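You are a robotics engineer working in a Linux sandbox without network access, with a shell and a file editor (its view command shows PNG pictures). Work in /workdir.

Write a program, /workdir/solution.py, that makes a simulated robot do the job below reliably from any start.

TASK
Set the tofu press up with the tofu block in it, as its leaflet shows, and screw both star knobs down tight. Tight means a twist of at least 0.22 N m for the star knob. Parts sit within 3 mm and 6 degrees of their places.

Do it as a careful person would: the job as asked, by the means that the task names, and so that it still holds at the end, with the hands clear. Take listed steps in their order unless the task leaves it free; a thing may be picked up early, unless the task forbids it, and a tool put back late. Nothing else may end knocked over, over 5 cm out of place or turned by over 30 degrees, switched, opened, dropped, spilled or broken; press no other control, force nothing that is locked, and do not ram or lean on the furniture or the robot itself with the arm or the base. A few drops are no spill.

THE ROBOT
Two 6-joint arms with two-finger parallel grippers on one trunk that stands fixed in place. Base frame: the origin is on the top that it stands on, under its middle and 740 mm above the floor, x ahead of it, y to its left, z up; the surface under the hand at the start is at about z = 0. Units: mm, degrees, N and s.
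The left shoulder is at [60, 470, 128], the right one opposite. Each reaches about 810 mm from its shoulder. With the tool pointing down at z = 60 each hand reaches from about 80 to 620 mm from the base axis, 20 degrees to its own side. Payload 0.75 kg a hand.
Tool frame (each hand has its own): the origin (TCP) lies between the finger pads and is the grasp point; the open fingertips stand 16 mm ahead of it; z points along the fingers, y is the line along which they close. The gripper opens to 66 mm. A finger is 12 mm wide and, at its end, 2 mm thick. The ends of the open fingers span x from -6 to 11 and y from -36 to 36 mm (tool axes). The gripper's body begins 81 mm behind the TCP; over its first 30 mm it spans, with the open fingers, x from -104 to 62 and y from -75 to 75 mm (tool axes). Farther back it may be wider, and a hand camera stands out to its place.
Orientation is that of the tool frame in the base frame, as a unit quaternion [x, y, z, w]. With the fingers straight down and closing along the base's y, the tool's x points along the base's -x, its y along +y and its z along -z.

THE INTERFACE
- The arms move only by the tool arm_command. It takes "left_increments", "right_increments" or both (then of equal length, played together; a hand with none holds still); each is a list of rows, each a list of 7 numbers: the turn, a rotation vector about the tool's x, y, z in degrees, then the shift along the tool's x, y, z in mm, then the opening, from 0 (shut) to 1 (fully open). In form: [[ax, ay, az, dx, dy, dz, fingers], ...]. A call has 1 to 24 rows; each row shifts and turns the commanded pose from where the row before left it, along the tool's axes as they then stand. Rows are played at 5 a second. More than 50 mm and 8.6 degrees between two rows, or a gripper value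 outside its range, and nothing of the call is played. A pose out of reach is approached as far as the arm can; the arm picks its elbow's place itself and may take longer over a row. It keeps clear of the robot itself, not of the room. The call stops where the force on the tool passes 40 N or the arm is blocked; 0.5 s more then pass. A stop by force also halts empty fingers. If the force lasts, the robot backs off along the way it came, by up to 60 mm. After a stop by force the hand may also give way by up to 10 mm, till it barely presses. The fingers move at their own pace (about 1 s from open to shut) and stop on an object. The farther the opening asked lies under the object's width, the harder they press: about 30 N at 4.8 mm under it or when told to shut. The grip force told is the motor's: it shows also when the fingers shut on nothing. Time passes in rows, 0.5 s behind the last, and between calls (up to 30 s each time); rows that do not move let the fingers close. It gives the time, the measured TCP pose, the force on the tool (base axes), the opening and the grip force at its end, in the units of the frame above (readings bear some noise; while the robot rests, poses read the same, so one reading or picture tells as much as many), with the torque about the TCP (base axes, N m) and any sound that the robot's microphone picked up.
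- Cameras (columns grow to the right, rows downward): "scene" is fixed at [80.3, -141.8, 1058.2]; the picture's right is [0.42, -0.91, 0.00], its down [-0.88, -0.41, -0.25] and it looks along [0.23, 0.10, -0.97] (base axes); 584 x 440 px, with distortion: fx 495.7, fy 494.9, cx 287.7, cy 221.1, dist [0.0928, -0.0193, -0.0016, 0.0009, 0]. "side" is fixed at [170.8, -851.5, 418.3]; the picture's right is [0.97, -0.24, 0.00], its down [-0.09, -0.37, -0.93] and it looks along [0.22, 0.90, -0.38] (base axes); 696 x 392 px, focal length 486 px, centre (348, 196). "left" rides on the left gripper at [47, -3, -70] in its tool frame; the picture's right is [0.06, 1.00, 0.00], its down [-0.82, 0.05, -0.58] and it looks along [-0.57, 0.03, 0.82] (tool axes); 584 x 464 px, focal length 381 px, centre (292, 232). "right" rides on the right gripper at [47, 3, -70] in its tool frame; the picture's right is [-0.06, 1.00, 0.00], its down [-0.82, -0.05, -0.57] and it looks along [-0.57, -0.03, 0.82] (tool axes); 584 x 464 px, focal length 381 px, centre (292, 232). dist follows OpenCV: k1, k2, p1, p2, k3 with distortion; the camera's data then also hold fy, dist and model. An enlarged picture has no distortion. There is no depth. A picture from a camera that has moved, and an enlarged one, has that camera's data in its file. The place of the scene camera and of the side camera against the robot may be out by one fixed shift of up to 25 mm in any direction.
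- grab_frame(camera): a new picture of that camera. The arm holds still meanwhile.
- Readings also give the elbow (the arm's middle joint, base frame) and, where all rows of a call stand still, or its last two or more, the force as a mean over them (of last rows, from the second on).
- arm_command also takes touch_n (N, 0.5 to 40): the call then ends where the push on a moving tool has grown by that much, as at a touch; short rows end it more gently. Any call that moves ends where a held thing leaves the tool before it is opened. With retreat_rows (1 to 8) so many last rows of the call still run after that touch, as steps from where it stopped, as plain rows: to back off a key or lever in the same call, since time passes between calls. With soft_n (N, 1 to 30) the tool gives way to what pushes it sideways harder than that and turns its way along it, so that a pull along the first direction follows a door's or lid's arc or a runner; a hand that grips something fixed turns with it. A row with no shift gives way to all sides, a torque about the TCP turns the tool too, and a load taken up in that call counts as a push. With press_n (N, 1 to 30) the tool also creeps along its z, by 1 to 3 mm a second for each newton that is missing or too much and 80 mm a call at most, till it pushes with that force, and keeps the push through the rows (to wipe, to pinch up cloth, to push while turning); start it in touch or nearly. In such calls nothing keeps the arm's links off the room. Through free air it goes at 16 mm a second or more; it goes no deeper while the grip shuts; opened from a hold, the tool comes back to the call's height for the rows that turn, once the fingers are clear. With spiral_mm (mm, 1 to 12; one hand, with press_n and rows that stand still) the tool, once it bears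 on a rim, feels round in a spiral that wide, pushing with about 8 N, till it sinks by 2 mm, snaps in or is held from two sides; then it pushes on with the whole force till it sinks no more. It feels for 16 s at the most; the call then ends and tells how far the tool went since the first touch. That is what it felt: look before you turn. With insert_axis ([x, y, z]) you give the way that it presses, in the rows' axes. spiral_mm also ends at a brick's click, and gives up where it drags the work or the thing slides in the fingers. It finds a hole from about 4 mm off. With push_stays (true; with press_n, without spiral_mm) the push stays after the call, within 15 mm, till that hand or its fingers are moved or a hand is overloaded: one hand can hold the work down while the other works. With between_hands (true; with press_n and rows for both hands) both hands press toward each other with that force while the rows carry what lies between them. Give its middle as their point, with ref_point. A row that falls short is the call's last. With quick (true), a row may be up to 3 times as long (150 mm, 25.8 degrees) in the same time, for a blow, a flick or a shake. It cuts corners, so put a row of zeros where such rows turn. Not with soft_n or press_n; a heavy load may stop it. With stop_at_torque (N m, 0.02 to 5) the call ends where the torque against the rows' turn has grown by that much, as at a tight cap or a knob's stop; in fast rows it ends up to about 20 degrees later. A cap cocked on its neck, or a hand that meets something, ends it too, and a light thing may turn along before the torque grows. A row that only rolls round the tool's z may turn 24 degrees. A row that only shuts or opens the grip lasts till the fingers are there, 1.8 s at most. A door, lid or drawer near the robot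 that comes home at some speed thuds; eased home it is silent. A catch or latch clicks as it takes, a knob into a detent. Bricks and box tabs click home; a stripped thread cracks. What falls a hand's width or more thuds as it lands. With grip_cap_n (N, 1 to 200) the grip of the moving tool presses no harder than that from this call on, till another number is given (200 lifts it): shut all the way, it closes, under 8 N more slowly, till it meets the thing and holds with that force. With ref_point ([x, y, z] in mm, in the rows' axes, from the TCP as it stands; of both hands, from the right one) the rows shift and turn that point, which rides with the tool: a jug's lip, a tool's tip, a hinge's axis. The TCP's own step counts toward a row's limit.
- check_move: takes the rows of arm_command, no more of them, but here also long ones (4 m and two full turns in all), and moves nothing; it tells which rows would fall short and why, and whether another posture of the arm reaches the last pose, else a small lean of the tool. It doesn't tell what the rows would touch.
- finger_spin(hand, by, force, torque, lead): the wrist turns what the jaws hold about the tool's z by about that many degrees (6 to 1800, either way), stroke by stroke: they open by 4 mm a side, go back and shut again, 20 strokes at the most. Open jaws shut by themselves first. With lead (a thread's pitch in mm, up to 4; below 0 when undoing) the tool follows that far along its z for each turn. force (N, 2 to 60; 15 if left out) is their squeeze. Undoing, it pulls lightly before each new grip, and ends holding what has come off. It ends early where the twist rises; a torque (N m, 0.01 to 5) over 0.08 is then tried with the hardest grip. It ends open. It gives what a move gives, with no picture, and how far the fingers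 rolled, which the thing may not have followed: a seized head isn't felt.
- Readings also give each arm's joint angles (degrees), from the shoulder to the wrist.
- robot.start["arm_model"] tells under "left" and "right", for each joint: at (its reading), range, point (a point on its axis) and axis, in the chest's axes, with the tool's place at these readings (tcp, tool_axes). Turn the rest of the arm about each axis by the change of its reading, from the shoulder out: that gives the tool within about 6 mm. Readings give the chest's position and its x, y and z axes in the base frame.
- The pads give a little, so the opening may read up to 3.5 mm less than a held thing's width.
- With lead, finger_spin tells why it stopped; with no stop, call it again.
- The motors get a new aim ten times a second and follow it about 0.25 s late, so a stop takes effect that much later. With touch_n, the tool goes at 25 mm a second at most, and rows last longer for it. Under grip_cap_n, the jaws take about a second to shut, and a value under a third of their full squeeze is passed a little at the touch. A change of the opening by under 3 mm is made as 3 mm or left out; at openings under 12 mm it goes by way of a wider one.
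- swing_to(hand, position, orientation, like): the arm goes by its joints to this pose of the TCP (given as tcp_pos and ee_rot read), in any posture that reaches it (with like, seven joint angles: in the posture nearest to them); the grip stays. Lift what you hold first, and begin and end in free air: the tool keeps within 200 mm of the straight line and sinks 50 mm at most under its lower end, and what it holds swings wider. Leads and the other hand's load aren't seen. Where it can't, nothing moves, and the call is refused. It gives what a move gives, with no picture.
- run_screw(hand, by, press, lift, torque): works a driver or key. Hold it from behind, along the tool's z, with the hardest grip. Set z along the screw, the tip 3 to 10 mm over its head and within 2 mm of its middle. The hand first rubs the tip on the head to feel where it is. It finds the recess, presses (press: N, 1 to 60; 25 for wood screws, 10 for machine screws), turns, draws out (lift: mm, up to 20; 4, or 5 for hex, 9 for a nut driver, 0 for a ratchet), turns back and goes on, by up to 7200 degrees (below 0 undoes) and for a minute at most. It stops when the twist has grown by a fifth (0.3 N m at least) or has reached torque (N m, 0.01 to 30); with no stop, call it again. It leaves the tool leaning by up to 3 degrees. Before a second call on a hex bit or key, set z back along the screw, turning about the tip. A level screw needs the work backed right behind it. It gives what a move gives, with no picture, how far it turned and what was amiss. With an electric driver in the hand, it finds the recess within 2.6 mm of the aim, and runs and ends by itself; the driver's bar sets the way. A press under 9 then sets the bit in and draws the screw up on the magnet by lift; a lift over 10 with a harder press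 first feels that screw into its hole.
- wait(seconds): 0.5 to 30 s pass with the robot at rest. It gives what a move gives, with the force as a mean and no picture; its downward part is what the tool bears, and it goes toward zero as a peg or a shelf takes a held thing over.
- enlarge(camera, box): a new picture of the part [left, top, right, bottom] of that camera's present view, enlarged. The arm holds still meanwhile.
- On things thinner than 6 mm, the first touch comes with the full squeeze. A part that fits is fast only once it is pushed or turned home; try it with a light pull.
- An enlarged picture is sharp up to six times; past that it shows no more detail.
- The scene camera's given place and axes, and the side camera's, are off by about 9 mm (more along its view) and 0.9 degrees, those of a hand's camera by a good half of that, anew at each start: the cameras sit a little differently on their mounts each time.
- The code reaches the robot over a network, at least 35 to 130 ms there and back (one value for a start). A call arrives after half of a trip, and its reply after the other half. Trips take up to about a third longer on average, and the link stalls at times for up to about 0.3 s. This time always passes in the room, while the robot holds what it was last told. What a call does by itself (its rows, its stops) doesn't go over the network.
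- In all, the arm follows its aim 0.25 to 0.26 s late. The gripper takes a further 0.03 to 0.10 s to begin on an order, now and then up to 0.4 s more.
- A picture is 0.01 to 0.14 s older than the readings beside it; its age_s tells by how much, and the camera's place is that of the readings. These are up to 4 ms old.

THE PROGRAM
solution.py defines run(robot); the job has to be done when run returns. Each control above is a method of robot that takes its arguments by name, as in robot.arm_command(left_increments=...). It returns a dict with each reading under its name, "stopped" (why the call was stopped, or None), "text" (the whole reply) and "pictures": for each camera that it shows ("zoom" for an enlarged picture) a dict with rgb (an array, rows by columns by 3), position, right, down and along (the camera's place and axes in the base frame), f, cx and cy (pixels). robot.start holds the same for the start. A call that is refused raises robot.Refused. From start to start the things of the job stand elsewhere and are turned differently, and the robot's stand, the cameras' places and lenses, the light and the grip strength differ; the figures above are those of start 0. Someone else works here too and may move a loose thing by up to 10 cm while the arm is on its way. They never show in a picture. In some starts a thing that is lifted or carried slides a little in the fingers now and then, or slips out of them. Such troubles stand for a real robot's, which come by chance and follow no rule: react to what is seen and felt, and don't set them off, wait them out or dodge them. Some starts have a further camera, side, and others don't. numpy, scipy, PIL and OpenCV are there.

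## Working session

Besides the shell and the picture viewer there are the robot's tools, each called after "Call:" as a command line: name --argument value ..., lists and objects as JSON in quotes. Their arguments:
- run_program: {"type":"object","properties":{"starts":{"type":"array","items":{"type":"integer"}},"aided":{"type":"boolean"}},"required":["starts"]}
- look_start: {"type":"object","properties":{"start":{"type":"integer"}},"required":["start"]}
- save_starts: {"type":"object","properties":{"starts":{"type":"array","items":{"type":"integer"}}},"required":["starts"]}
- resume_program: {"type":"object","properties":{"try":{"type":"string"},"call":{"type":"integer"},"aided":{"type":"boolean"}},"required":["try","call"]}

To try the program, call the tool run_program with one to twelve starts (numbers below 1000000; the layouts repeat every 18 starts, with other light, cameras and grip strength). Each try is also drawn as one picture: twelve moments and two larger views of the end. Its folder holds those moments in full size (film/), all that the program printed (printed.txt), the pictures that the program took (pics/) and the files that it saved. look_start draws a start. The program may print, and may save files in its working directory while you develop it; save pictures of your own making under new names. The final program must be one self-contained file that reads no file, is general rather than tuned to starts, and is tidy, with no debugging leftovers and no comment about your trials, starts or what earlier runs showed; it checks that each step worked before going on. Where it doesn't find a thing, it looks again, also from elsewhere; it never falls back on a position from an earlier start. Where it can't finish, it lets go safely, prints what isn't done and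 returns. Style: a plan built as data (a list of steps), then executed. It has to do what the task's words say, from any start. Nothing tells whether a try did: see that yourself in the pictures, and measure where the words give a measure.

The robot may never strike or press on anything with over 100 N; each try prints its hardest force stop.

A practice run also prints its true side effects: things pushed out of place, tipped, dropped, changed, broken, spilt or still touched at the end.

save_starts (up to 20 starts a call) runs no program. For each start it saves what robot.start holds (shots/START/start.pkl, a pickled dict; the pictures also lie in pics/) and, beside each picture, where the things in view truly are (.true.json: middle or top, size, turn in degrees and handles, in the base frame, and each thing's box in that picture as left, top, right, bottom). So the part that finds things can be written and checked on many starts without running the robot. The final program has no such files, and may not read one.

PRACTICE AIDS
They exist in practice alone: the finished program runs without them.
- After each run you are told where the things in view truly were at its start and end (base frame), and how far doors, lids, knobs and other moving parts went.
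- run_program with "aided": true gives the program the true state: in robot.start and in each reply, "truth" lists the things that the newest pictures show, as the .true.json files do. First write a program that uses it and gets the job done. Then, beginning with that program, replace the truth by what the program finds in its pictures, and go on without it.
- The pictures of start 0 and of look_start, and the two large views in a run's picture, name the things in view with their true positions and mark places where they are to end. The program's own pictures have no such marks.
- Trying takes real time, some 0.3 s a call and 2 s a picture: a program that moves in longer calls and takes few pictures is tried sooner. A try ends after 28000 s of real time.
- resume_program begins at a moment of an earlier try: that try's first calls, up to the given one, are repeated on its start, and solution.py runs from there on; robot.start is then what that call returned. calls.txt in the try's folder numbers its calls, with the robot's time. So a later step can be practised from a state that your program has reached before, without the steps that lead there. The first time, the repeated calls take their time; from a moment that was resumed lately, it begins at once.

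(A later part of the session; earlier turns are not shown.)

```bash
cd /workdir && cat src/g_survey.py src/k_plan.py
```

```text
# ---------------------------------------------------------------- finding the parts

ASKEW = spread(8, 4, 4, 10)


class Surveyor(Rig):
    def wake(self):
        """Finds each hand's camera by its fingertips, takes the arms out of sight, and learns where everything is."""
        for arm in self.arms:
            self.follow(arm, [self.within_reach(arm, shifted(arm.pose, Z * max(5.0, 270 - arm.pose[2, 3])))])
        for arm in self.arms:
            self.park(arm)
            for _ in range(3):
                fit = arm.fingers.fit([self.view(arm)])
                if fit.share > 0.7:
                    fit.accept()
                    break
                self.follow(arm, [arm.pose @ frame(turn(Z * 50 * DEG))])
        self.survey()
        if not self.base.found:
            raise Setback("the base is nowhere to be seen")
        for arm in self.arms:
            self.calibrate(arm)
        self.stand = self.base.pose

    def calibrate(self, arm):
        """Learns the arm's errors from views of the base from several sides."""
        target, seen = self.base.pose[:3, 3] + Z * 30, 0
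        for swing, elevation in ((0, 60), (75, 68), (-75, 68), (0, 38), (0, 80), (40, 50), (-40, 50), (120, 75), (-120, 75)):
            poses = self.viewpoints(arm, target, bearing(arm.shoulder, target), [swing], [elevation], (350, 310, 400), 28)
            for pose in itertools.islice(poses, seen < 5):
                self.travel(arm, pose, within=12)
                seen += self.look(arm, self.base)
        self.park(arm)
        if seen < 2:
            raise Setback("the " + arm.name + " hand does not see the base")

    def missing(self):
        return [part for part in self.inventory if not part.found]

    def survey(self, from_above=True):
        """Looks for all that is missing: from above, and then from the hands."""
        if from_above:
            self.find(self.scene)
        for (x, y), arm in itertools.product(((300, 250), (130, 140), (380, 40), (480, 300), (110, 290), (300, 460)), self.arms):
            if not self.missing():
                break
            target = np.array([x, arm.side * y, 0.0])
            poses = self.viewpoints(arm, target, bearing(arm.shoulder, target), (0, 40, -40, 80, -80), (70, 82, 58), (400, 350))
            for pose in itertools.islice(poses, 1):
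                self.travel(arm, pose, within=15)
                self.find(arm)
                self.park(arm)

    def review(self, parts):
        """Looks from above whether these parts still lie where they did, and finds those that do not."""
        whole = self.view(self.scene)
        for part in parts:
            part.loosen(spread(0, 0.5, 1.5, 0))
        unseen = {part: part.pose for part in parts if not self.look(self.scene, part, whole, least=0.5)}
        for part in unseen:
            part.found = False
        self.find(self.scene)
        for part, pose in unseen.items():
            if not part.found:
                part.put(pose, spread(0.5, 3, 5, 1))
                part.found = True
        self.survey(from_above=False)

    def find(self, camera):
        """Looks for all that is missing in what the camera shows; what has fallen may also lie on something else."""
        whole = self.view(camera)
        tiles = functools.cache(lambda: self.tiles(camera, whole))
        for kind in {id(part.kind): part.kind for part in self.missing()}.values():
            views = tiles() if kind.round else [whole]
            found = sorted((s for view in views for s in sightings(view, *kind.sign, count=10 if kind.round else 20)),
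                           key=lambda sighting: -sighting[0])
            for part in [part for part in self.missing() if part.kind is kind]:
                tried, rivals = [], [other for other in self.parts if other.kind is kind or not part.fallen]
                for score, pose in found:
                    if part.found or score < 0.25 or len(tried) == (8 if kind.round else 3) * (1 + part.fallen):
                        break
                    if not self.taken(pose[:3, 3], whole.eye, rivals) and all(norm(pose[:3, 3] - p) > 12 for p in tried):
                        tried.append(pose[:3, 3])
                        self.note("  candidate", kind.name, round(score, 2), pose[:2, 3], round(yaw_of(pose) / DEG))
                        self.verify(camera, whole, part, pose)

    def tiles(self, camera, whole):
        """Enlarged pictures that together cover the camera's view."""
        count = 3 if camera is self.scene else 2
        size = np.round(whole.size * 1.15 / count)
        corners = itertools.product(*(np.linspace(0, room, count) for room in whole.size - size))
        return [self.view(camera, [int(v) for v in (*corner, *(corner + size))]) for corner in corners]

    def taken(self, point, eye, parts):
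        """Whether what shows at this point of the table belongs to the robot or to one of these parts."""
        for thing in parts + self.fixtures:
            back = inverse(thing.pose)
            low, high = thing.shape.bounds
            local = apply(back, point)
            if np.all((local[:2] > low[:2] - 4) & (local[:2] < high[:2] + 4)):
                return True
            if thing in parts and hidden(local[None], apply(back, eye.pose[:3, 3]), thing.shape.solids)[0]:
                return True
        return False

    def guesses(self, part, pose, eye):
        """The ways in which a part sighted at this pose may lie, as (pose, its covariance, how widely to search)."""
        kind = part.kind
        cov = spread(2, 10, 40, 25) if kind is LEAFLET else spread(0.05, 10, 40, 0.5 + kind.foot / 2)
        near = spread(0.3, 8 if kind is KNOB else 2, 2 if kind.round else 4, 1.5)
        for angle in (0, 24, 48) if kind is KNOB else (0,):
            yield flat(*pose[:2, 3], yaw_of(pose) + angle * DEG, kind.foot), cov, near
        ray = eye.pose[:3, 3] - pose[:3, 3]
        for height in (10, 30, 80) if part.fallen else ():
            yield shifted(pose, ray * height / ray[2] - Z * pose[2, 3]), cov + ASKEW, near + ASKEW

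    def verify(self, camera, whole, part, pose):
        """Takes a sighting for the part if the part's whole shape matches an enlarged picture of it."""
        kind = part.kind
        if kind is BASE and self.base.pose[:3, 0] @ pose[:3, 0] < 0:
            pose = pose @ flat(0, 0, np.pi)
        view = self.close_up(camera, whole, apply(flat(*pose[:2, 3], yaw_of(pose), kind.foot), kind.shape.cloud), 14)
        for guess, cov, near in self.guesses(part, pose, whole.eye):
            part.put(guess, cov)
            part.found = True
            part.found = self.observe(part, view, 0.4 if kind is LEAFLET else 0.6, near)
            if part.found:
                part.loosen(spread(0, 0.5, 2, 0))
                return


# ---------------------------------------------------------------- the plan

ATTEMPTS = 7


class Job(Fitter):
    def clear_hands(self):
        for arm in self.arms:
            if not arm.held and arm.pose[2, 3] < 200:
                self.rise(arm, 40)
            self.clear_press(arm)
        for arm in self.arms:
            if arm.held:
                self.park(self.other(arm))
                self.unload(arm)
            self.set_fingers(arm, FULL_GAP, grip_cap_n=NO_CAP)
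        self.park_both()

    def recover(self):
        """Frees the hands, takes them out of sight and looks afresh at all that is not yet in the press."""
        self.clear_hands()
        self.review([part for part in self.parts if part is not self.leaflet and part.parent is not self.base])

    def get_ready(self, step):
        self.wake()

    def stand_back(self, step):
        self.clear_hands()

    def carry_out(self, step):
        """Tries the step until it works out; gives what went wrong last where it never does."""
        for attempt in range(ATTEMPTS):
            try:
                if attempt:
                    self.recover()
                step.action(self, step)
                return None
            except Setback as setback:
                self.note("Setback:", setback)
                trouble = str(setback)
        return trouble

    def give_up(self):
        """Sets down what the hands hold and takes them away; failing that, opens them just over what lies below."""
        try:
            self.clear_hands()
        except Setback:
            for arm in self.arms:
                if arm.held:
                    self.follow(arm, [shifted(arm.pose, -Z * arm.pose[2, 3])], stride=5, touch_n=6)
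                self.leave(arm, FULL_GAP)


PLAN = [
    Step(Job.get_ready, "find the parts"),
    Step(Job.lay, "put the drip pan into the frame", PAN, 0, 20),
    Step(Job.lay, "put the draining grid into the pan", GRID, 0, 23.6),
    Step(Job.lay, "put the tofu on the grid", TOFU, 0, 31.6),
    Step(Job.thread, "put the pressing board on the rods", BOARD, 0, BOARD_SEAT),
    Step(Job.thread, "put a steel collar on the first rod", COLLAR, 1, 87.6),
    Step(Job.thread, "put a steel collar on the second rod", COLLAR, -1, 87.6),
    Step(Job.thread, "put a spacer sleeve on the first rod", SLEEVE, 1, 95.6),
    Step(Job.thread, "put a spacer sleeve on the second rod", SLEEVE, -1, 95.6),
    Step(Job.thread, "put a star knob on the first rod", KNOB, 1, KNOB_ON_TIP),
    Step(Job.run_down, "run the first knob down to its sleeve", KNOB, 1, KNOB_SEAT),
    Step(Job.thread, "put a star knob on the second rod", KNOB, -1, KNOB_ON_TIP),
    Step(Job.run_down, "run the second knob down to its sleeve", KNOB, -1, KNOB_SEAT),
    Step(Job.tighten, "screw the first knob tight", KNOB, 1, KNOB_SEAT),
    Step(Job.tighten, "screw the second knob tight", KNOB, -1, KNOB_SEAT),
    Step(Job.stand_back, "take the hands away"),
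]


def run(robot):
    job = Job(robot)
    for done, step in enumerate(PLAN):
        trouble = job.carry_out(step)
        if trouble:
            print("Stopped, as " + trouble + ". Not done: " + "; ".join(left.words for left in PLAN[done:]) + ".")
            with contextlib.suppress(Setback):
                job.give_up()
            return
    print("The press is set up with the tofu in it, and both star knobs are tight.")
```

Call:
resume_program --try "064_start82" --call 123 --aided true

```text
start 82: the program ran to its end; ended at 407 s after 259 calls; force stops 0; side effects: none; picture: runs/068_start82/film.png
truly, at the start (base frame, mm): press base middle [223.0, 10.0, 66.0], turned 76.0 degrees; drip pan middle [278.0, 260.0, 11.0], turned 179.0 degrees; draining grid middle [74.0, 250.0, 19.0], turned 145.0 degrees; tofu block middle [269.0, 453.0, 25.0], turned -120.0 degrees; pressing board middle [399.0, -330.0, 17.0], turned -12.0 degrees; steel collar middle [199.0, -269.0, 4.0], turned 71.0 degrees; spacer sleeve middle [168.0, -316.0, 12.0], turned 62.0 degrees; steel collar middle [33.0, -185.0, 4.0], turned -155.0 degrees; spacer sleeve middle [88.0, -115.0, 12.0], turned 42.0 degrees; star knob middle [355.0, -88.0, 11.0], turned 87.0 degrees; star knob middle [206.0, -454.0, 11.0], turned 139.0 degrees; tofu dish middle [269.0, 453.0, 5.0], turned -120.0 degrees; juice glass middle [297.0, -790.0, 43.0], turned -90.0 degrees; salt pot middle [207.0, -790.0, 21.0], turned -90.0 degrees
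truly, at the end (base frame, mm): press base middle [223.0, 10.0, 66.0], turned 76.0 degrees; drip pan middle [223.0, 11.0, 31.0], turned 77.0 degrees; draining grid middle [223.0, 11.0, 43.0], turned 76.0 degrees; tofu block middle [269.0, 453.0, 25.0], turned -120.0 degrees; pressing board middle [399.0, -330.0, 17.0], turned -12.0 degrees; steel collar middle [199.0, -269.0, 4.0], turned 71.0 degrees; spacer sleeve middle [168.0, -316.0, 12.0], turned 62.0 degrees; steel collar middle [33.0, -185.0, 4.0], turned -155.0 degrees; spacer sleeve middle [88.0, -115.0, 12.0], turned 42.0 degrees; star knob middle [355.0, -88.0, 11.0], turned 87.0 degrees; star knob middle [206.0, -454.0, 11.0], turned 139.0 degrees; tofu dish middle [269.0, 453.0, 5.0], turned -120.0 degrees; tofu press leaflet middle [526.0, 15.0, 133.0], turned -90.0 degrees
```

```bash
cd /workdir && cat src/h_handler.py src/i_job.py
```

```text
# ---------------------------------------------------------------- taking and carrying parts

Hold = namedtuple("Hold", "cost arm grip local")
NO_HOLD = Hold(np.inf, None, None, None)
LIFT = 40.0
NO_CAP, GENTLE_CAPS = 200, (6.0, 6.6, 7.2, 7.8, 8.4)  # N; the gripper's friction takes about 2 N of it


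def tool_in_part(grip, lean):
    """Pose of the tool in the part's frame; the lower corner of a leaning fingertip stays at the grip's height."""
    rot = pointing_down(grip.facing, lean)
    dip = max(-7.6 * rot[2, 0], 3.5 * rot[2, 0])
    return frame(rot, grip.tip + Z * dip - rot @ [0.5, 0, FINGERTIP] + heading(grip.facing) * 4 * np.tan(lean))


class Handler(Surveyor):
    def __init__(self, robot):
        super().__init__(robot)
        self.misses = []

    # ---- choosing how to hold a part

    def effort(self, arm, poses):
        """What it costs the arm to take these poses; infinite beyond its joints' reach."""
        postures = [Posture(arm.shoulder, pose) for pose in poses]
        strain = max(posture.strain() for posture in postures)
        if strain > 1.05:
            return np.inf
        return 2 * max(strain, 0) ** 4 + 100 * max(strain - 0.98, 0) + 0.15 * postures[0].roll ** 2

    def crowding(self, arm, poses, gap, part):
        room = min(self.room(arm, pose, gap, [part], alone=True) for pose in poses)
        return np.inf if room < -1 else 3 * max(0.0, 1 - room / 16) ** 2 + 1.5 * max(0.0, 3.5 - room)

    def best_landing(self, arm, part, grip, local, seat, rise):
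        """The best of the ways in which a part held like this can stand on the seat, as (cost, pose of the part)."""
        options = []
        for angle in range(0, 360, 15) if part.kind.round else (0, 180):
            turned = seat @ flat(0, 0, angle * DEG)
            poses = [shifted(turned @ local, Z * height) for height in (8 if part.kind is COLLAR else 0, rise)]
            options.append((self.effort(arm, poses), turned, poses))
        best = (np.inf, None)
        for effort, turned, poses in sorted(options, key=lambda option: option[0]):
            if effort < best[0]:
                best = cheapest([best, (effort + self.crowding(arm, poses, grip.width + 8, part), turned)])
        return best

    def best_hold(self, part, seat, rise, arms=None, pose=None, choices=None):
        """The cheapest way to take the part from where it is, or from the given pose, and to put it on the seat."""
        pose, options = part.pose if pose is None else pose, []
        for arm, grip, lean in itertools.product(arms or self.arms, choices or part.kind.grips, range(-30, 37, 6)):
            local = tool_in_part(grip, lean * DEG)
            poses = [shifted(pose @ local @ grip.cant, Z * height) for height in (0, LIFT)]
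            cost = grip.cost + (abs(lean) / 16) ** 1.5 * (1 if lean > 0 else 1.3) + self.effort(arm, poses)
            cost += sum(max(0.0, 3 - norm(step_between(tool, poses[0])[:3]) / (10 * DEG)) for miss, tool in self.misses if miss is part)
            options.append((cost, arm, grip, lean, local, poses))
        best, landed = NO_HOLD, {}
        for cost, arm, grip, lean, local, poses in sorted(options, key=lambda option: option[0]):
            if cost >= best.cost:
                break
            key = (arm, lean, part.kind.round or id(grip))
            if key not in landed:
                landed[key] = self.best_landing(arm, part, grip, local, seat, rise)[0]
            cost += landed[key]
            if cost < best.cost:
                cost += self.crowding(arm, poses, min(FULL_GAP, grip.width + part.kind.spare), part)
            best = cheapest([best, Hold(cost, arm, grip, local)])
        return best

    def free_spots(self, part):
        """Poses on the table at which the part would stand well clear of everything else."""
        others = [Body(thing.shape, thing.pose) for thing in self.parts + self.fixtures if thing is not part]
        yaws = [0] if part.kind.round else range(0, 180, 45)
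        spots = [flat(x, y, yaw * DEG) for x in range(110, 500, 30) for y in range(-300, 280, 30) for yaw in yaws]
        spots = [spot for spot in spots if not self.taken(spot[:3, 3], self.scene, self.parts)]
        return (spot for spot in sorted(spots, key=lambda s: max(norm(s[:2, 3] - a.shoulder[:2]) for a in self.arms))
                if all(clearance(Body(part.shape, spot), other, 30) >= 30 for other in others))

    def best_relay(self, part, seat, rise, worth):
        """A free spot to which one hand can bring the part for a better hold, as (hold for bringing it, spot)."""
        best = (worth, NO_HOLD, None)
        for spot in itertools.islice(self.free_spots(part), 14):
            cost = self.best_hold(part, seat, rise, pose=spot).cost
            if cost < best[0]:
                first = self.best_hold(part, spot, LIFT)
                best = cheapest([best, (cost + 0.4 * first.cost, first, spot)])
        return best[1:]

    # ---- taking a part

    def inspect(self, arm, part, facing):
        """Looks at the part from some way off, and from another side where the first look fails."""
        target, size = apply(part.pose, Z * part.kind.height / 2), norm(np.subtract(*part.shape.bounds))
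        for swings in ((0, 40, -40), (90, -90, 135, -135, 180)):
            poses = self.viewpoints(arm, target, facing, swings, (62, 48, 78, 36), (200 + 0.6 * size, 280 + 0.6 * size))
            for pose in itertools.islice(poses, 1):
                self.travel(arm, pose, within=12)
                if self.look(arm, part):
                    return True
                if part.fallen:
                    part.loosen(ASKEW)
                    if self.look(arm, part, least=0.65):
                        return True
        return False

    def steer(self, arm, goal, heights):
        """Comes straight down by stages, so that each one works off the error of the last."""
        for height in heights:
            reply = self.follow(arm, [shifted(goal(), Z * height)], stride=7)
            if reply["stopped"] or (height > 5 and arm.force[2] > BEARING + 6):
                raise Setback("the " + arm.name + " hand met something on its way down")

    def play_in_grip(self, arm, slide):
        """How far the held part may have moved between the pads, as a covariance; slide is in mm and degrees."""
        carry = lever(arm.held.pose[:3, 3] - arm.pose[:3, 3]) @ np.kron(np.eye(2), arm.pose[:3, :3])
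        sizes = np.array([0.3 * DEG, DEG, 0.3 * DEG, 1, 0.15, 1]) * slide
        return carry @ np.diag(sizes ** 2) @ carry.T

    def shut_on(self, arm, part, grip):
        """Shuts the fingers and, where they meet the part's width, lets the part ride on the hand."""
        soft = part.kind is TOFU
        for cap in GENTLE_CAPS if soft else [NO_CAP]:
            self.set_fingers(arm, 0, grip_cap_n=cap)
            if not soft or np.mean([self.play(arm, [self.row(arm)] * rows)[arm.name + "_grip_force"] for rows in (3, 1)]) > 5.1:
                break
        self.note("  grip", part.name, arm.gap, cap, (inverse(arm.pose) @ part.pose)[:3, 3], arm.force)
        if not max(0.8, grip.width - (15 if soft else 5)) < arm.gap < grip.width + 2.5:
            self.leave(arm, grip.width + part.kind.spare)
            raise Setback("the fingers missed the " + part.name)
        arm.held, arm.grip, arm.held_gap = part, grip, arm.gap
        if soft:
            part.shape = tofu_shape(arm.gap + 0.3)

    def reach_for(self, part, hold):
        """Brings the open fingers round the part."""
        arm, kind = hold.arm, part.kind

        def goal():
            return part.pose @ hold.local @ hold.grip.cant

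        above = kind.height - hold.grip.tip[2]
        self.travel(arm, shifted(goal(), Z * (above + 25)))
        part.loosen(spread(0, 0.5, 1.0, 0))
        if not self.look(arm, part):
            part.found = part.parent is self.base
            raise Setback("the " + part.name + " is not where it was")
        self.set_fingers(arm, hold.grip.width + kind.spare)
        self.settle(arm, shifted(goal(), Z * (above + 8)), within=1.5, rounds=4)
        self.steer(arm, goal, [height for height in (22, 14, 8, 4, 1) if height < above + 4])
        self.settle(arm, goal(), within=1.0, rounds=6)
        if norm(arm.pose[:3, 3] - goal()[:3, 3]) > 4.5:
            self.note("  NOTE short", arm.pose[:3, 3] - goal()[:3, 3], arm.force, goal()[:3, 3], arm.shoulder)
            raise Setback("the " + arm.name + " hand does not get down to the " + part.name)

    def take(self, part, hold):
        arm = hold.arm
        self.misses.append((part, part.pose @ hold.local @ hold.grip.cant))
        self.reach_for(part, hold)
        self.shut_on(arm, part, hold.grip)
        self.misses.pop()
        part.fallen = False
        local = hold.grip.cant @ inverse(arm.pose) @ part.pose
        local[1, 3] = inverse(hold.local)[1, 3]
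        part.put(arm.pose @ local, spread(1.5, 8 if part.kind is KNOB else 1.5, 1.0, 1.0), arm)
        self.rise(arm, LIFT)
        self.clear_press(arm)
        self.check_load(arm)

    def clear_press(self, arm):
        """Draws the hand straight up until it and its load are over the rods, where they are at the press."""
        for _ in range(12):
            points = arm.held.outline_points() if arm.held else apply(arm.pose, [(0, 0, FINGERTIP)])
            local = apply(inverse(self.base.pose), points)
            inside = np.all(np.abs(local[:, :2]) < (112, 70), axis=1)
            if not inside.any() or local[:, 2].min() > ROD_TOP + 8:
                break
            self.rise(arm, 15)

    def check_load(self, arm, wholes=None):
        """Measures how the part now sits in the fingers; wholes gives a picture for each camera that is to look."""
        part = arm.held
        views = [self.close_up(camera, whole, part.outline_points(), 45)
                 for camera, whole in (wholes or {arm: self.view(arm)}).items()]
        for slide, enough in ((1.2, all), (6, any)):
            part.loosen(self.play_in_grip(arm, slide))
            if enough([self.observe(part, view, near=self.play_in_grip(arm, slide + 4)) for view in views]):
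                self.note("  load", (inverse(arm.pose) @ part.pose)[:3, 3], round(tilt_of(part.pose) / DEG, 1), arm.gap)
                return
        raise Setback("the " + part.name + " has shifted in the fingers")

    def fetch(self, parts, seat, rise):
        """Gets one of the parts into a hand that can put it on the seat, by way of the table if need be."""
        for _ in range(3):
            _, hold, part = cheapest((hold.cost, hold, part) for part in parts for hold in [self.best_hold(part, seat, rise)])
            goal = (seat, rise)
            if hold.cost > (3.5 if part.kind.round else 10 if part.kind is TOFU else 5.5):
                for each in sorted(parts, key=lambda each: norm(each.pose[:3, 3] - seat[:3, 3])):
                    first, spot = self.best_relay(each, seat, rise, hold.cost - 1.0)
                    if first.arm:
                        hold, part, goal = first, each, (spot, LIFT)
                        break
            if not hold.arm:
                break
            self.park(self.other(hold.arm))
            if not self.inspect(hold.arm, part, yaw_of(part.pose) + hold.grip.facing):
                part.found = False
                raise Setback("the " + part.name + " is not where it was")
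            hold = self.best_hold(part, *goal, arms=[hold.arm])
            if hold.arm:
                self.note("hold", part.name, hold.arm.name, round(hold.cost, 2), hold.grip.tip, hold.grip.facing / DEG, "lean", round(-np.arcsin(hold.local[2, 0]) / DEG), "cant" * bool(hold.grip.cant[1, 2]), "" if goal[0] is seat else ("relay", goal[0][:2, 3]))
                self.take(part, hold)
                if goal[0] is seat:
                    return hold.arm
                self.put_down(hold.arm, goal[0])
        raise Setback("no hand can take the " + parts[0].name + " to its place")

    # ---- setting a part down

    def bring(self, arm, seat, rise):
        """Carries the held part over its seat; gives a function for the tool pose that would seat it."""
        part = arm.held
        _, turned = self.best_landing(arm, part, arm.grip, inverse(part.local), seat(), rise)
        if turned is None:
            raise Setback("the " + part.name + " sits awkwardly in the fingers")
        twist, closing = inverse(seat()) @ turned, (turned @ inverse(part.local))[:3, 1]

        def goal():
            pose = seat() @ twist @ inverse(part.local)
            if part.kind.round:
                pose = turned_about(pose, Z * np.cross(pose[:3, 1], closing)[2], seat()[:3, 3])
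            return pose

        self.travel(arm, shifted(goal(), Z * rise))
        return goal

    def lower(self, arm, goal, depth):
        """Lets the tool down in small steps to this height over the goal, or until the held part bears."""
        lag = 0.0
        while lag < 18 and arm.force[2] < BEARING:
            step = step_between(arm.pose, goal())
            if -step[5] < depth + 0.5 or (-step[5] < 1.2 and lag > 3):
                break
            sideways = step[3:5] * max(0.0, 1 - 0.6 / (norm(step[3:5]) + 1e-6))
            before = arm.pose[2, 3]
            self.follow(arm, [moved(arm.pose, np.r_[0.5 * step[:3], sideways, -2.0])], stride=2)
            lag = max(0.0, lag + 2 - (before - arm.pose[2, 3]))
            self.note("  down", arm.pose[:3, 3] - goal()[:3, 3], arm.force, round(lag, 1))

    def hover(self, arm, goal):
        """Centres the held part just over its goal; where it touches down off centre, it is lifted so as not to drag."""
        for count in range(40):
            step = step_between(arm.pose, goal())
            aside, height = max(norm(step[3:5]), 50 * norm(step[:3])), -step[5]
            touching = height < 1.2 or arm.force[2] > BEARING - 2
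            if height < 3.8 and aside < 0.5 + 0.015 * count + 0.5 * touching:
                break
            if touching:
                self.rise(arm, 12)
            else:
                down = np.clip(height - 2.6, 0, 1.5) if aside < 1.5 or height > 7 else 0.0
                self.follow(arm, [moved(arm.pose, np.r_[0.7 * step[:5], -down])], stride=10)
        self.note("  NOTE hover", count, step / [DEG, DEG, DEG, 1, 1, 1], arm.force)

    def touch_down(self, arm, goal, depth=-2.0):
        self.settle(arm, shifted(goal(), Z * 3), within=1.0, rounds=6)
        self.lower(arm, goal, depth)

    def leave(self, arm, gap):
        """Opens the fingers a little, draws the hand up, and then opens them fully."""
        if arm.held:
            arm.release()
        self.set_fingers(arm, gap)
        self.rise(arm, 45)
        self.set_fingers(arm, FULL_GAP, grip_cap_n=NO_CAP)

    def put_down(self, arm, spot):
        part, goal = arm.held, self.bring(arm, lambda: spot, LIFT)
        self.check_load(arm)
        self.steer(arm, goal, (20, 9, 4))
        self.touch_down(arm, goal)
        self.leave(arm, arm.grip.width + 12)
        part.put(flat(*part.pose[:2, 3], yaw_of(part.pose), spot[2, 3]), spread(0.3, 3, 4, 0.5))

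    def unload(self, arm):
        """Sets whatever the hand holds down on a free spot, by feel."""
        part = arm.held
        _, spot = cheapest((self.best_landing(arm, part, arm.grip, inverse(part.local), spot, LIFT)[0], spot)
                           for spot in itertools.islice(Handler.free_spots(self, part), 40))
        goal = self.bring(arm, lambda: spot, LIFT)
        self.steer(arm, goal, [22])
        self.lower(arm, goal, -2)
        self.leave(arm, arm.grip.width + 12)
        part.loosen(spread(1, 5, 6, 3))


# ---------------------------------------------------------------- putting the parts into the press

Step = namedtuple("Step", "action words kind rod height", defaults=(None, 0, 0))
BOARD_SEAT, KNOB_SEAT, KNOB_ON_TIP = 73.6, 119.6, 127.5
THREADED = (BOARD, COLLAR, SLEEVE, KNOB)


class Builder(Handler):
    def __init__(self, robot):
        super().__init__(robot)
        self.seated, self.misfits = {}, []

    def loose(self, kind):
        parts = [part for part in self.parts if part.kind is kind and part not in self.seated.values()]
        if not parts:
            raise Setback("no " + kind.name + " is in sight")
        return [part for part in parts if part.parent is self.base] or parts

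    def seat_of(self, step):
        return self.base.pose @ flat(step.rod * ROD_AT, 0, z=step.height)

    def free_spots(self, part):
        """The board may also change hands lying crosswise on the tofu."""
        on_tofu = part.kind is BOARD and (TOFU.name, 0) in self.seated
        return itertools.chain([self.base.pose @ flat(0, 0, np.pi / 2, BOARD_SEAT)] * on_tofu, super().free_spots(part))

    def error_of(self, part, step):
        """How far the part is from its seat: sideways and upward in mm, turned and tilted in degrees."""
        local = inverse(self.seat_of(step)) @ part.pose
        yaw = 0.0 if part.kind.round else abs(wrap(yaw_of(local), np.pi))
        return norm(local[:2, 3]), local[2, 3], yaw / DEG, tilt_of(local) / DEG

    def post_watch(self, arm):
        """The cameras that can tell where the held part is over the press: the other hand's helps with large parts."""
        other, part = self.other(arm), arm.held
        pose = None if part.kind.round else self.vantage(other, [part, self.base], part.pose[:3, 3] - Z * 25)
        if pose is None:
            return [arm] if part.kind.round else [self.scene, arm]
        self.travel(other, pose, within=12)
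        return [other, arm]

    def watch(self, arm, parts, target):
        pose = self.vantage(arm, parts, target)
        if pose is None:
            raise Setback("the " + arm.name + " hand has no view of the press")
        self.travel(arm, pose, within=12)

    def board_sink(self):
        """How far the board lies under its seat at each rod."""
        local = inverse(self.base.pose) @ self.board.pose
        return {rod: BOARD_SEAT - local[2, 3] + local[0, 2] * rod * ROD_AT for rod in (1, -1)}

    def landmarks(self):
        return [self.base] + [part for part in self.seated.values() if part.kind is BOARD]

    def sight(self, arm, cameras, rods=()):
        """Measures the press, the ends of these rods and the held part."""
        wholes, results = {camera: self.view(camera) for camera in cameras}, []
        for board in self.landmarks()[1:]:
            board.loosen(spread(0.1, 0.1, 0.2, 0.3))
        for camera, whole in wholes.items():
            results += [self.observe(part, whole, least=0.45) for part in self.landmarks() if self.shows(part, whole)]
            if rods:
                points = apply(self.base.pose, [(rod * ROD_AT, 0, z) for rod in rods for z in (ROD_TOP, ROD_TOP - 50)])
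                view = self.close_up(camera, whole, points, 30)
                results += [self.observe(self.base, view)] if self.shows(self.base, view) else []
        if results and not any(results):
            raise Setback("the base is not where it was")
        if arm.held:
            self.check_load(arm, wholes)

    def sits_right(self, part, step):
        """The limit widens each time the part has missed it, toward what the job allows."""
        aside, above, turned, tilted = self.error_of(part, step)
        limit = 2.3 if part.kind in THREADED else (2.1 if part.kind is TOFU else 1.7) + 0.2 * min(self.misfits.count(part), 4)
        return aside < limit and abs(above) < 2.6 and turned < 4 and tilted < 4

    def measure_seated(self, camera, part):
        whole = self.view(camera)
        if self.shows(self.base, whole):
            self.observe(self.base, whole, least=0.45)
        return self.observe(part, self.close_up(camera, whole, part.outline_points(), 30), near=spread(3, 3, 5, 4))

    def confirm(self, arm, part, step, cameras):
        """Looks whether the part has its place in the press, and from more sides while that is in doubt."""
        seat = self.seat_of(step)
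        local = inverse(seat) @ part.pose
        if part.kind in THREADED:
            part.put(seat @ flat(0, 0, yaw_of(local)), spread(1.0, 1.5, 0.7, 1.5), self.base)
        else:
            part.put(seat @ flat(*local[:2, 3], yaw_of(local)), spread(0.6, 1.5, 2, 0.6), self.base)
        self.base.loosen(spread(0, 0.3, 0.7, 0))
        seen, enough = self.measure_seated(cameras[0], part), 1 if part.kind.round else 2
        target, distance = seat[:3, 3] + Z * part.kind.height / 2, 210 if part.kind.round else 330
        for swings in ((0, 30, -30), (70, 100, 50), (-70, -100, -50)):
            if seen >= enough and self.sits_right(part, step):
                break
            self.park(self.other(arm))
            poses = self.viewpoints(arm, target, bearing(arm.shoulder, target), swings, (62, 48, 75), (distance, distance + 60))
            for pose in itertools.islice(poses, 1):
                self.travel(arm, pose, within=12)
                seen += self.measure_seated(arm, part)
        self.note("CONFIRM", part.name, seen, np.array(self.error_of(part, step)), (inverse(seat) @ part.pose)[:2, 3])
        if not seen or not self.sits_right(part, step):
            self.misfits.append(part)
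            part.found, part.fallen = bool(seen), not seen
            raise Setback("the " + part.name + " does not sit right")
        self.seated[step.kind.name, step.rod] = part

    def centre(self, arm, goal, cameras):
        """Brings the held part to just over its seat, until the pictures too show it there."""
        self.sight(arm, cameras)
        for _ in range(4):
            self.hover(arm, goal)
            self.sight(arm, cameras)
            self.note("  NOTE seen", step_between(arm.pose, goal()) / [DEG, DEG, DEG, 1, 1, 1])
            if norm(step_between(arm.pose, goal())[3:5]) < 0.9:
                break

    def lay(self, step):
        """Lets the pan, the grid or the tofu go just over its seat, so that it drags nothing along."""
        below = max([BASE_TOP + 5] + [part.local[2, 3] + part.kind.height for part in self.seated.values()])
        rise = below - step.height + 16
        arm = self.fetch(self.loose(step.kind), self.seat_of(step), rise)
        part, goal = arm.held, self.bring(arm, lambda: self.seat_of(step), rise)
        cameras = self.post_watch(arm)
        self.sight(arm, cameras)
        self.settle(arm, shifted(goal(), Z * (rise - 9)), within=1.0, rounds=6)
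        self.sight(arm, cameras)
        self.steer(arm, goal, [height for height in (28, 20, 14, 9) if height < rise - 12])
        self.centre(arm, goal, cameras)
        self.leave(arm, arm.grip.width + 10)
        self.confirm(arm, part, step, cameras)

    def thread(self, step):
        """Slides the board, a collar or a sleeve down the rods, or sets a knob on its rod."""
        travel = ROD_TOP - step.height
        arm = self.fetch(self.loose(step.kind), self.seat_of(step), travel + 12)
        part, goal = arm.held, self.bring(arm, lambda: self.seat_of(step), travel + 12)
        rods = [step.rod] if step.rod else [1, -1]
        cameras = self.post_watch(arm)
        self.sight(arm, cameras, rods)
        for _ in range(4):
            self.settle(arm, shifted(goal(), Z * (travel + 9)), within=1.5, rounds=4)
            self.sight(arm, cameras, rods)
            self.steer(arm, goal, [travel + 5])
            self.settle(arm, shifted(goal(), Z * (travel + 2.5)), within=0.9, rounds=6)
            self.note("  over", step_between(shifted(goal(), Z * travel), arm.pose) / [DEG, DEG, DEG, 1, 1, 1])
            self.lower(arm, goal, travel - 6)
            self.note("  then", np.array(self.error_of(part, step)), arm.force)
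            if self.error_of(part, step)[1] > travel - 3:
                self.play(arm, [self.row(arm)] * 3, spiral_mm=4, **self.pressing(arm, 2))
                self.note("  felt", np.array(self.error_of(part, step)), arm.force, self.heights())
                if self.error_of(part, step)[1] < min(4, travel - 10):
                    self.rise(arm, 12)
            self.base.loosen(spread(0, 0.2, 0.5, 0))
            self.sight(arm, cameras, rods)
            self.note("  now", np.array(self.error_of(part, step)))
            if self.error_of(part, step)[1] < travel - 3:
                break
            self.rise(arm, 12)
        else:
            raise Setback("the " + part.name + " does not go on")
        self.steer(arm, goal, np.arange(self.error_of(part, step)[1] - 7, 6 if part.kind is BOARD else 3, -7))
        if part.kind is BOARD:
            self.centre(arm, goal, cameras)
        elif part.kind is KNOB:
            self.lower(arm, goal, -1.5)
        else:
            self.touch_down(arm, goal, 2 if part.kind is COLLAR else -1.5)
        self.note("  slid", np.array(self.error_of(part, step)), arm.force)
        self.leave(arm, arm.grip.width + 12)
        self.confirm(arm, part, step, cameras)
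```

```bash
cd /workdir && ./kt 068 200 | head -60; grep -n "Setback" runs/068_start82/printed.txt
```

```text
3:Setback: the draining grid is not where it was
9:Setback: the draining grid slipped out of the fingers
15:Setback: the draining grid slipped out of the fingers
30:Setback: the draining grid does not sit rightgrep: runs/068/fits.txt: No such file or directory
sed: can't read runs/068/printed.txt: No such file or directory
```

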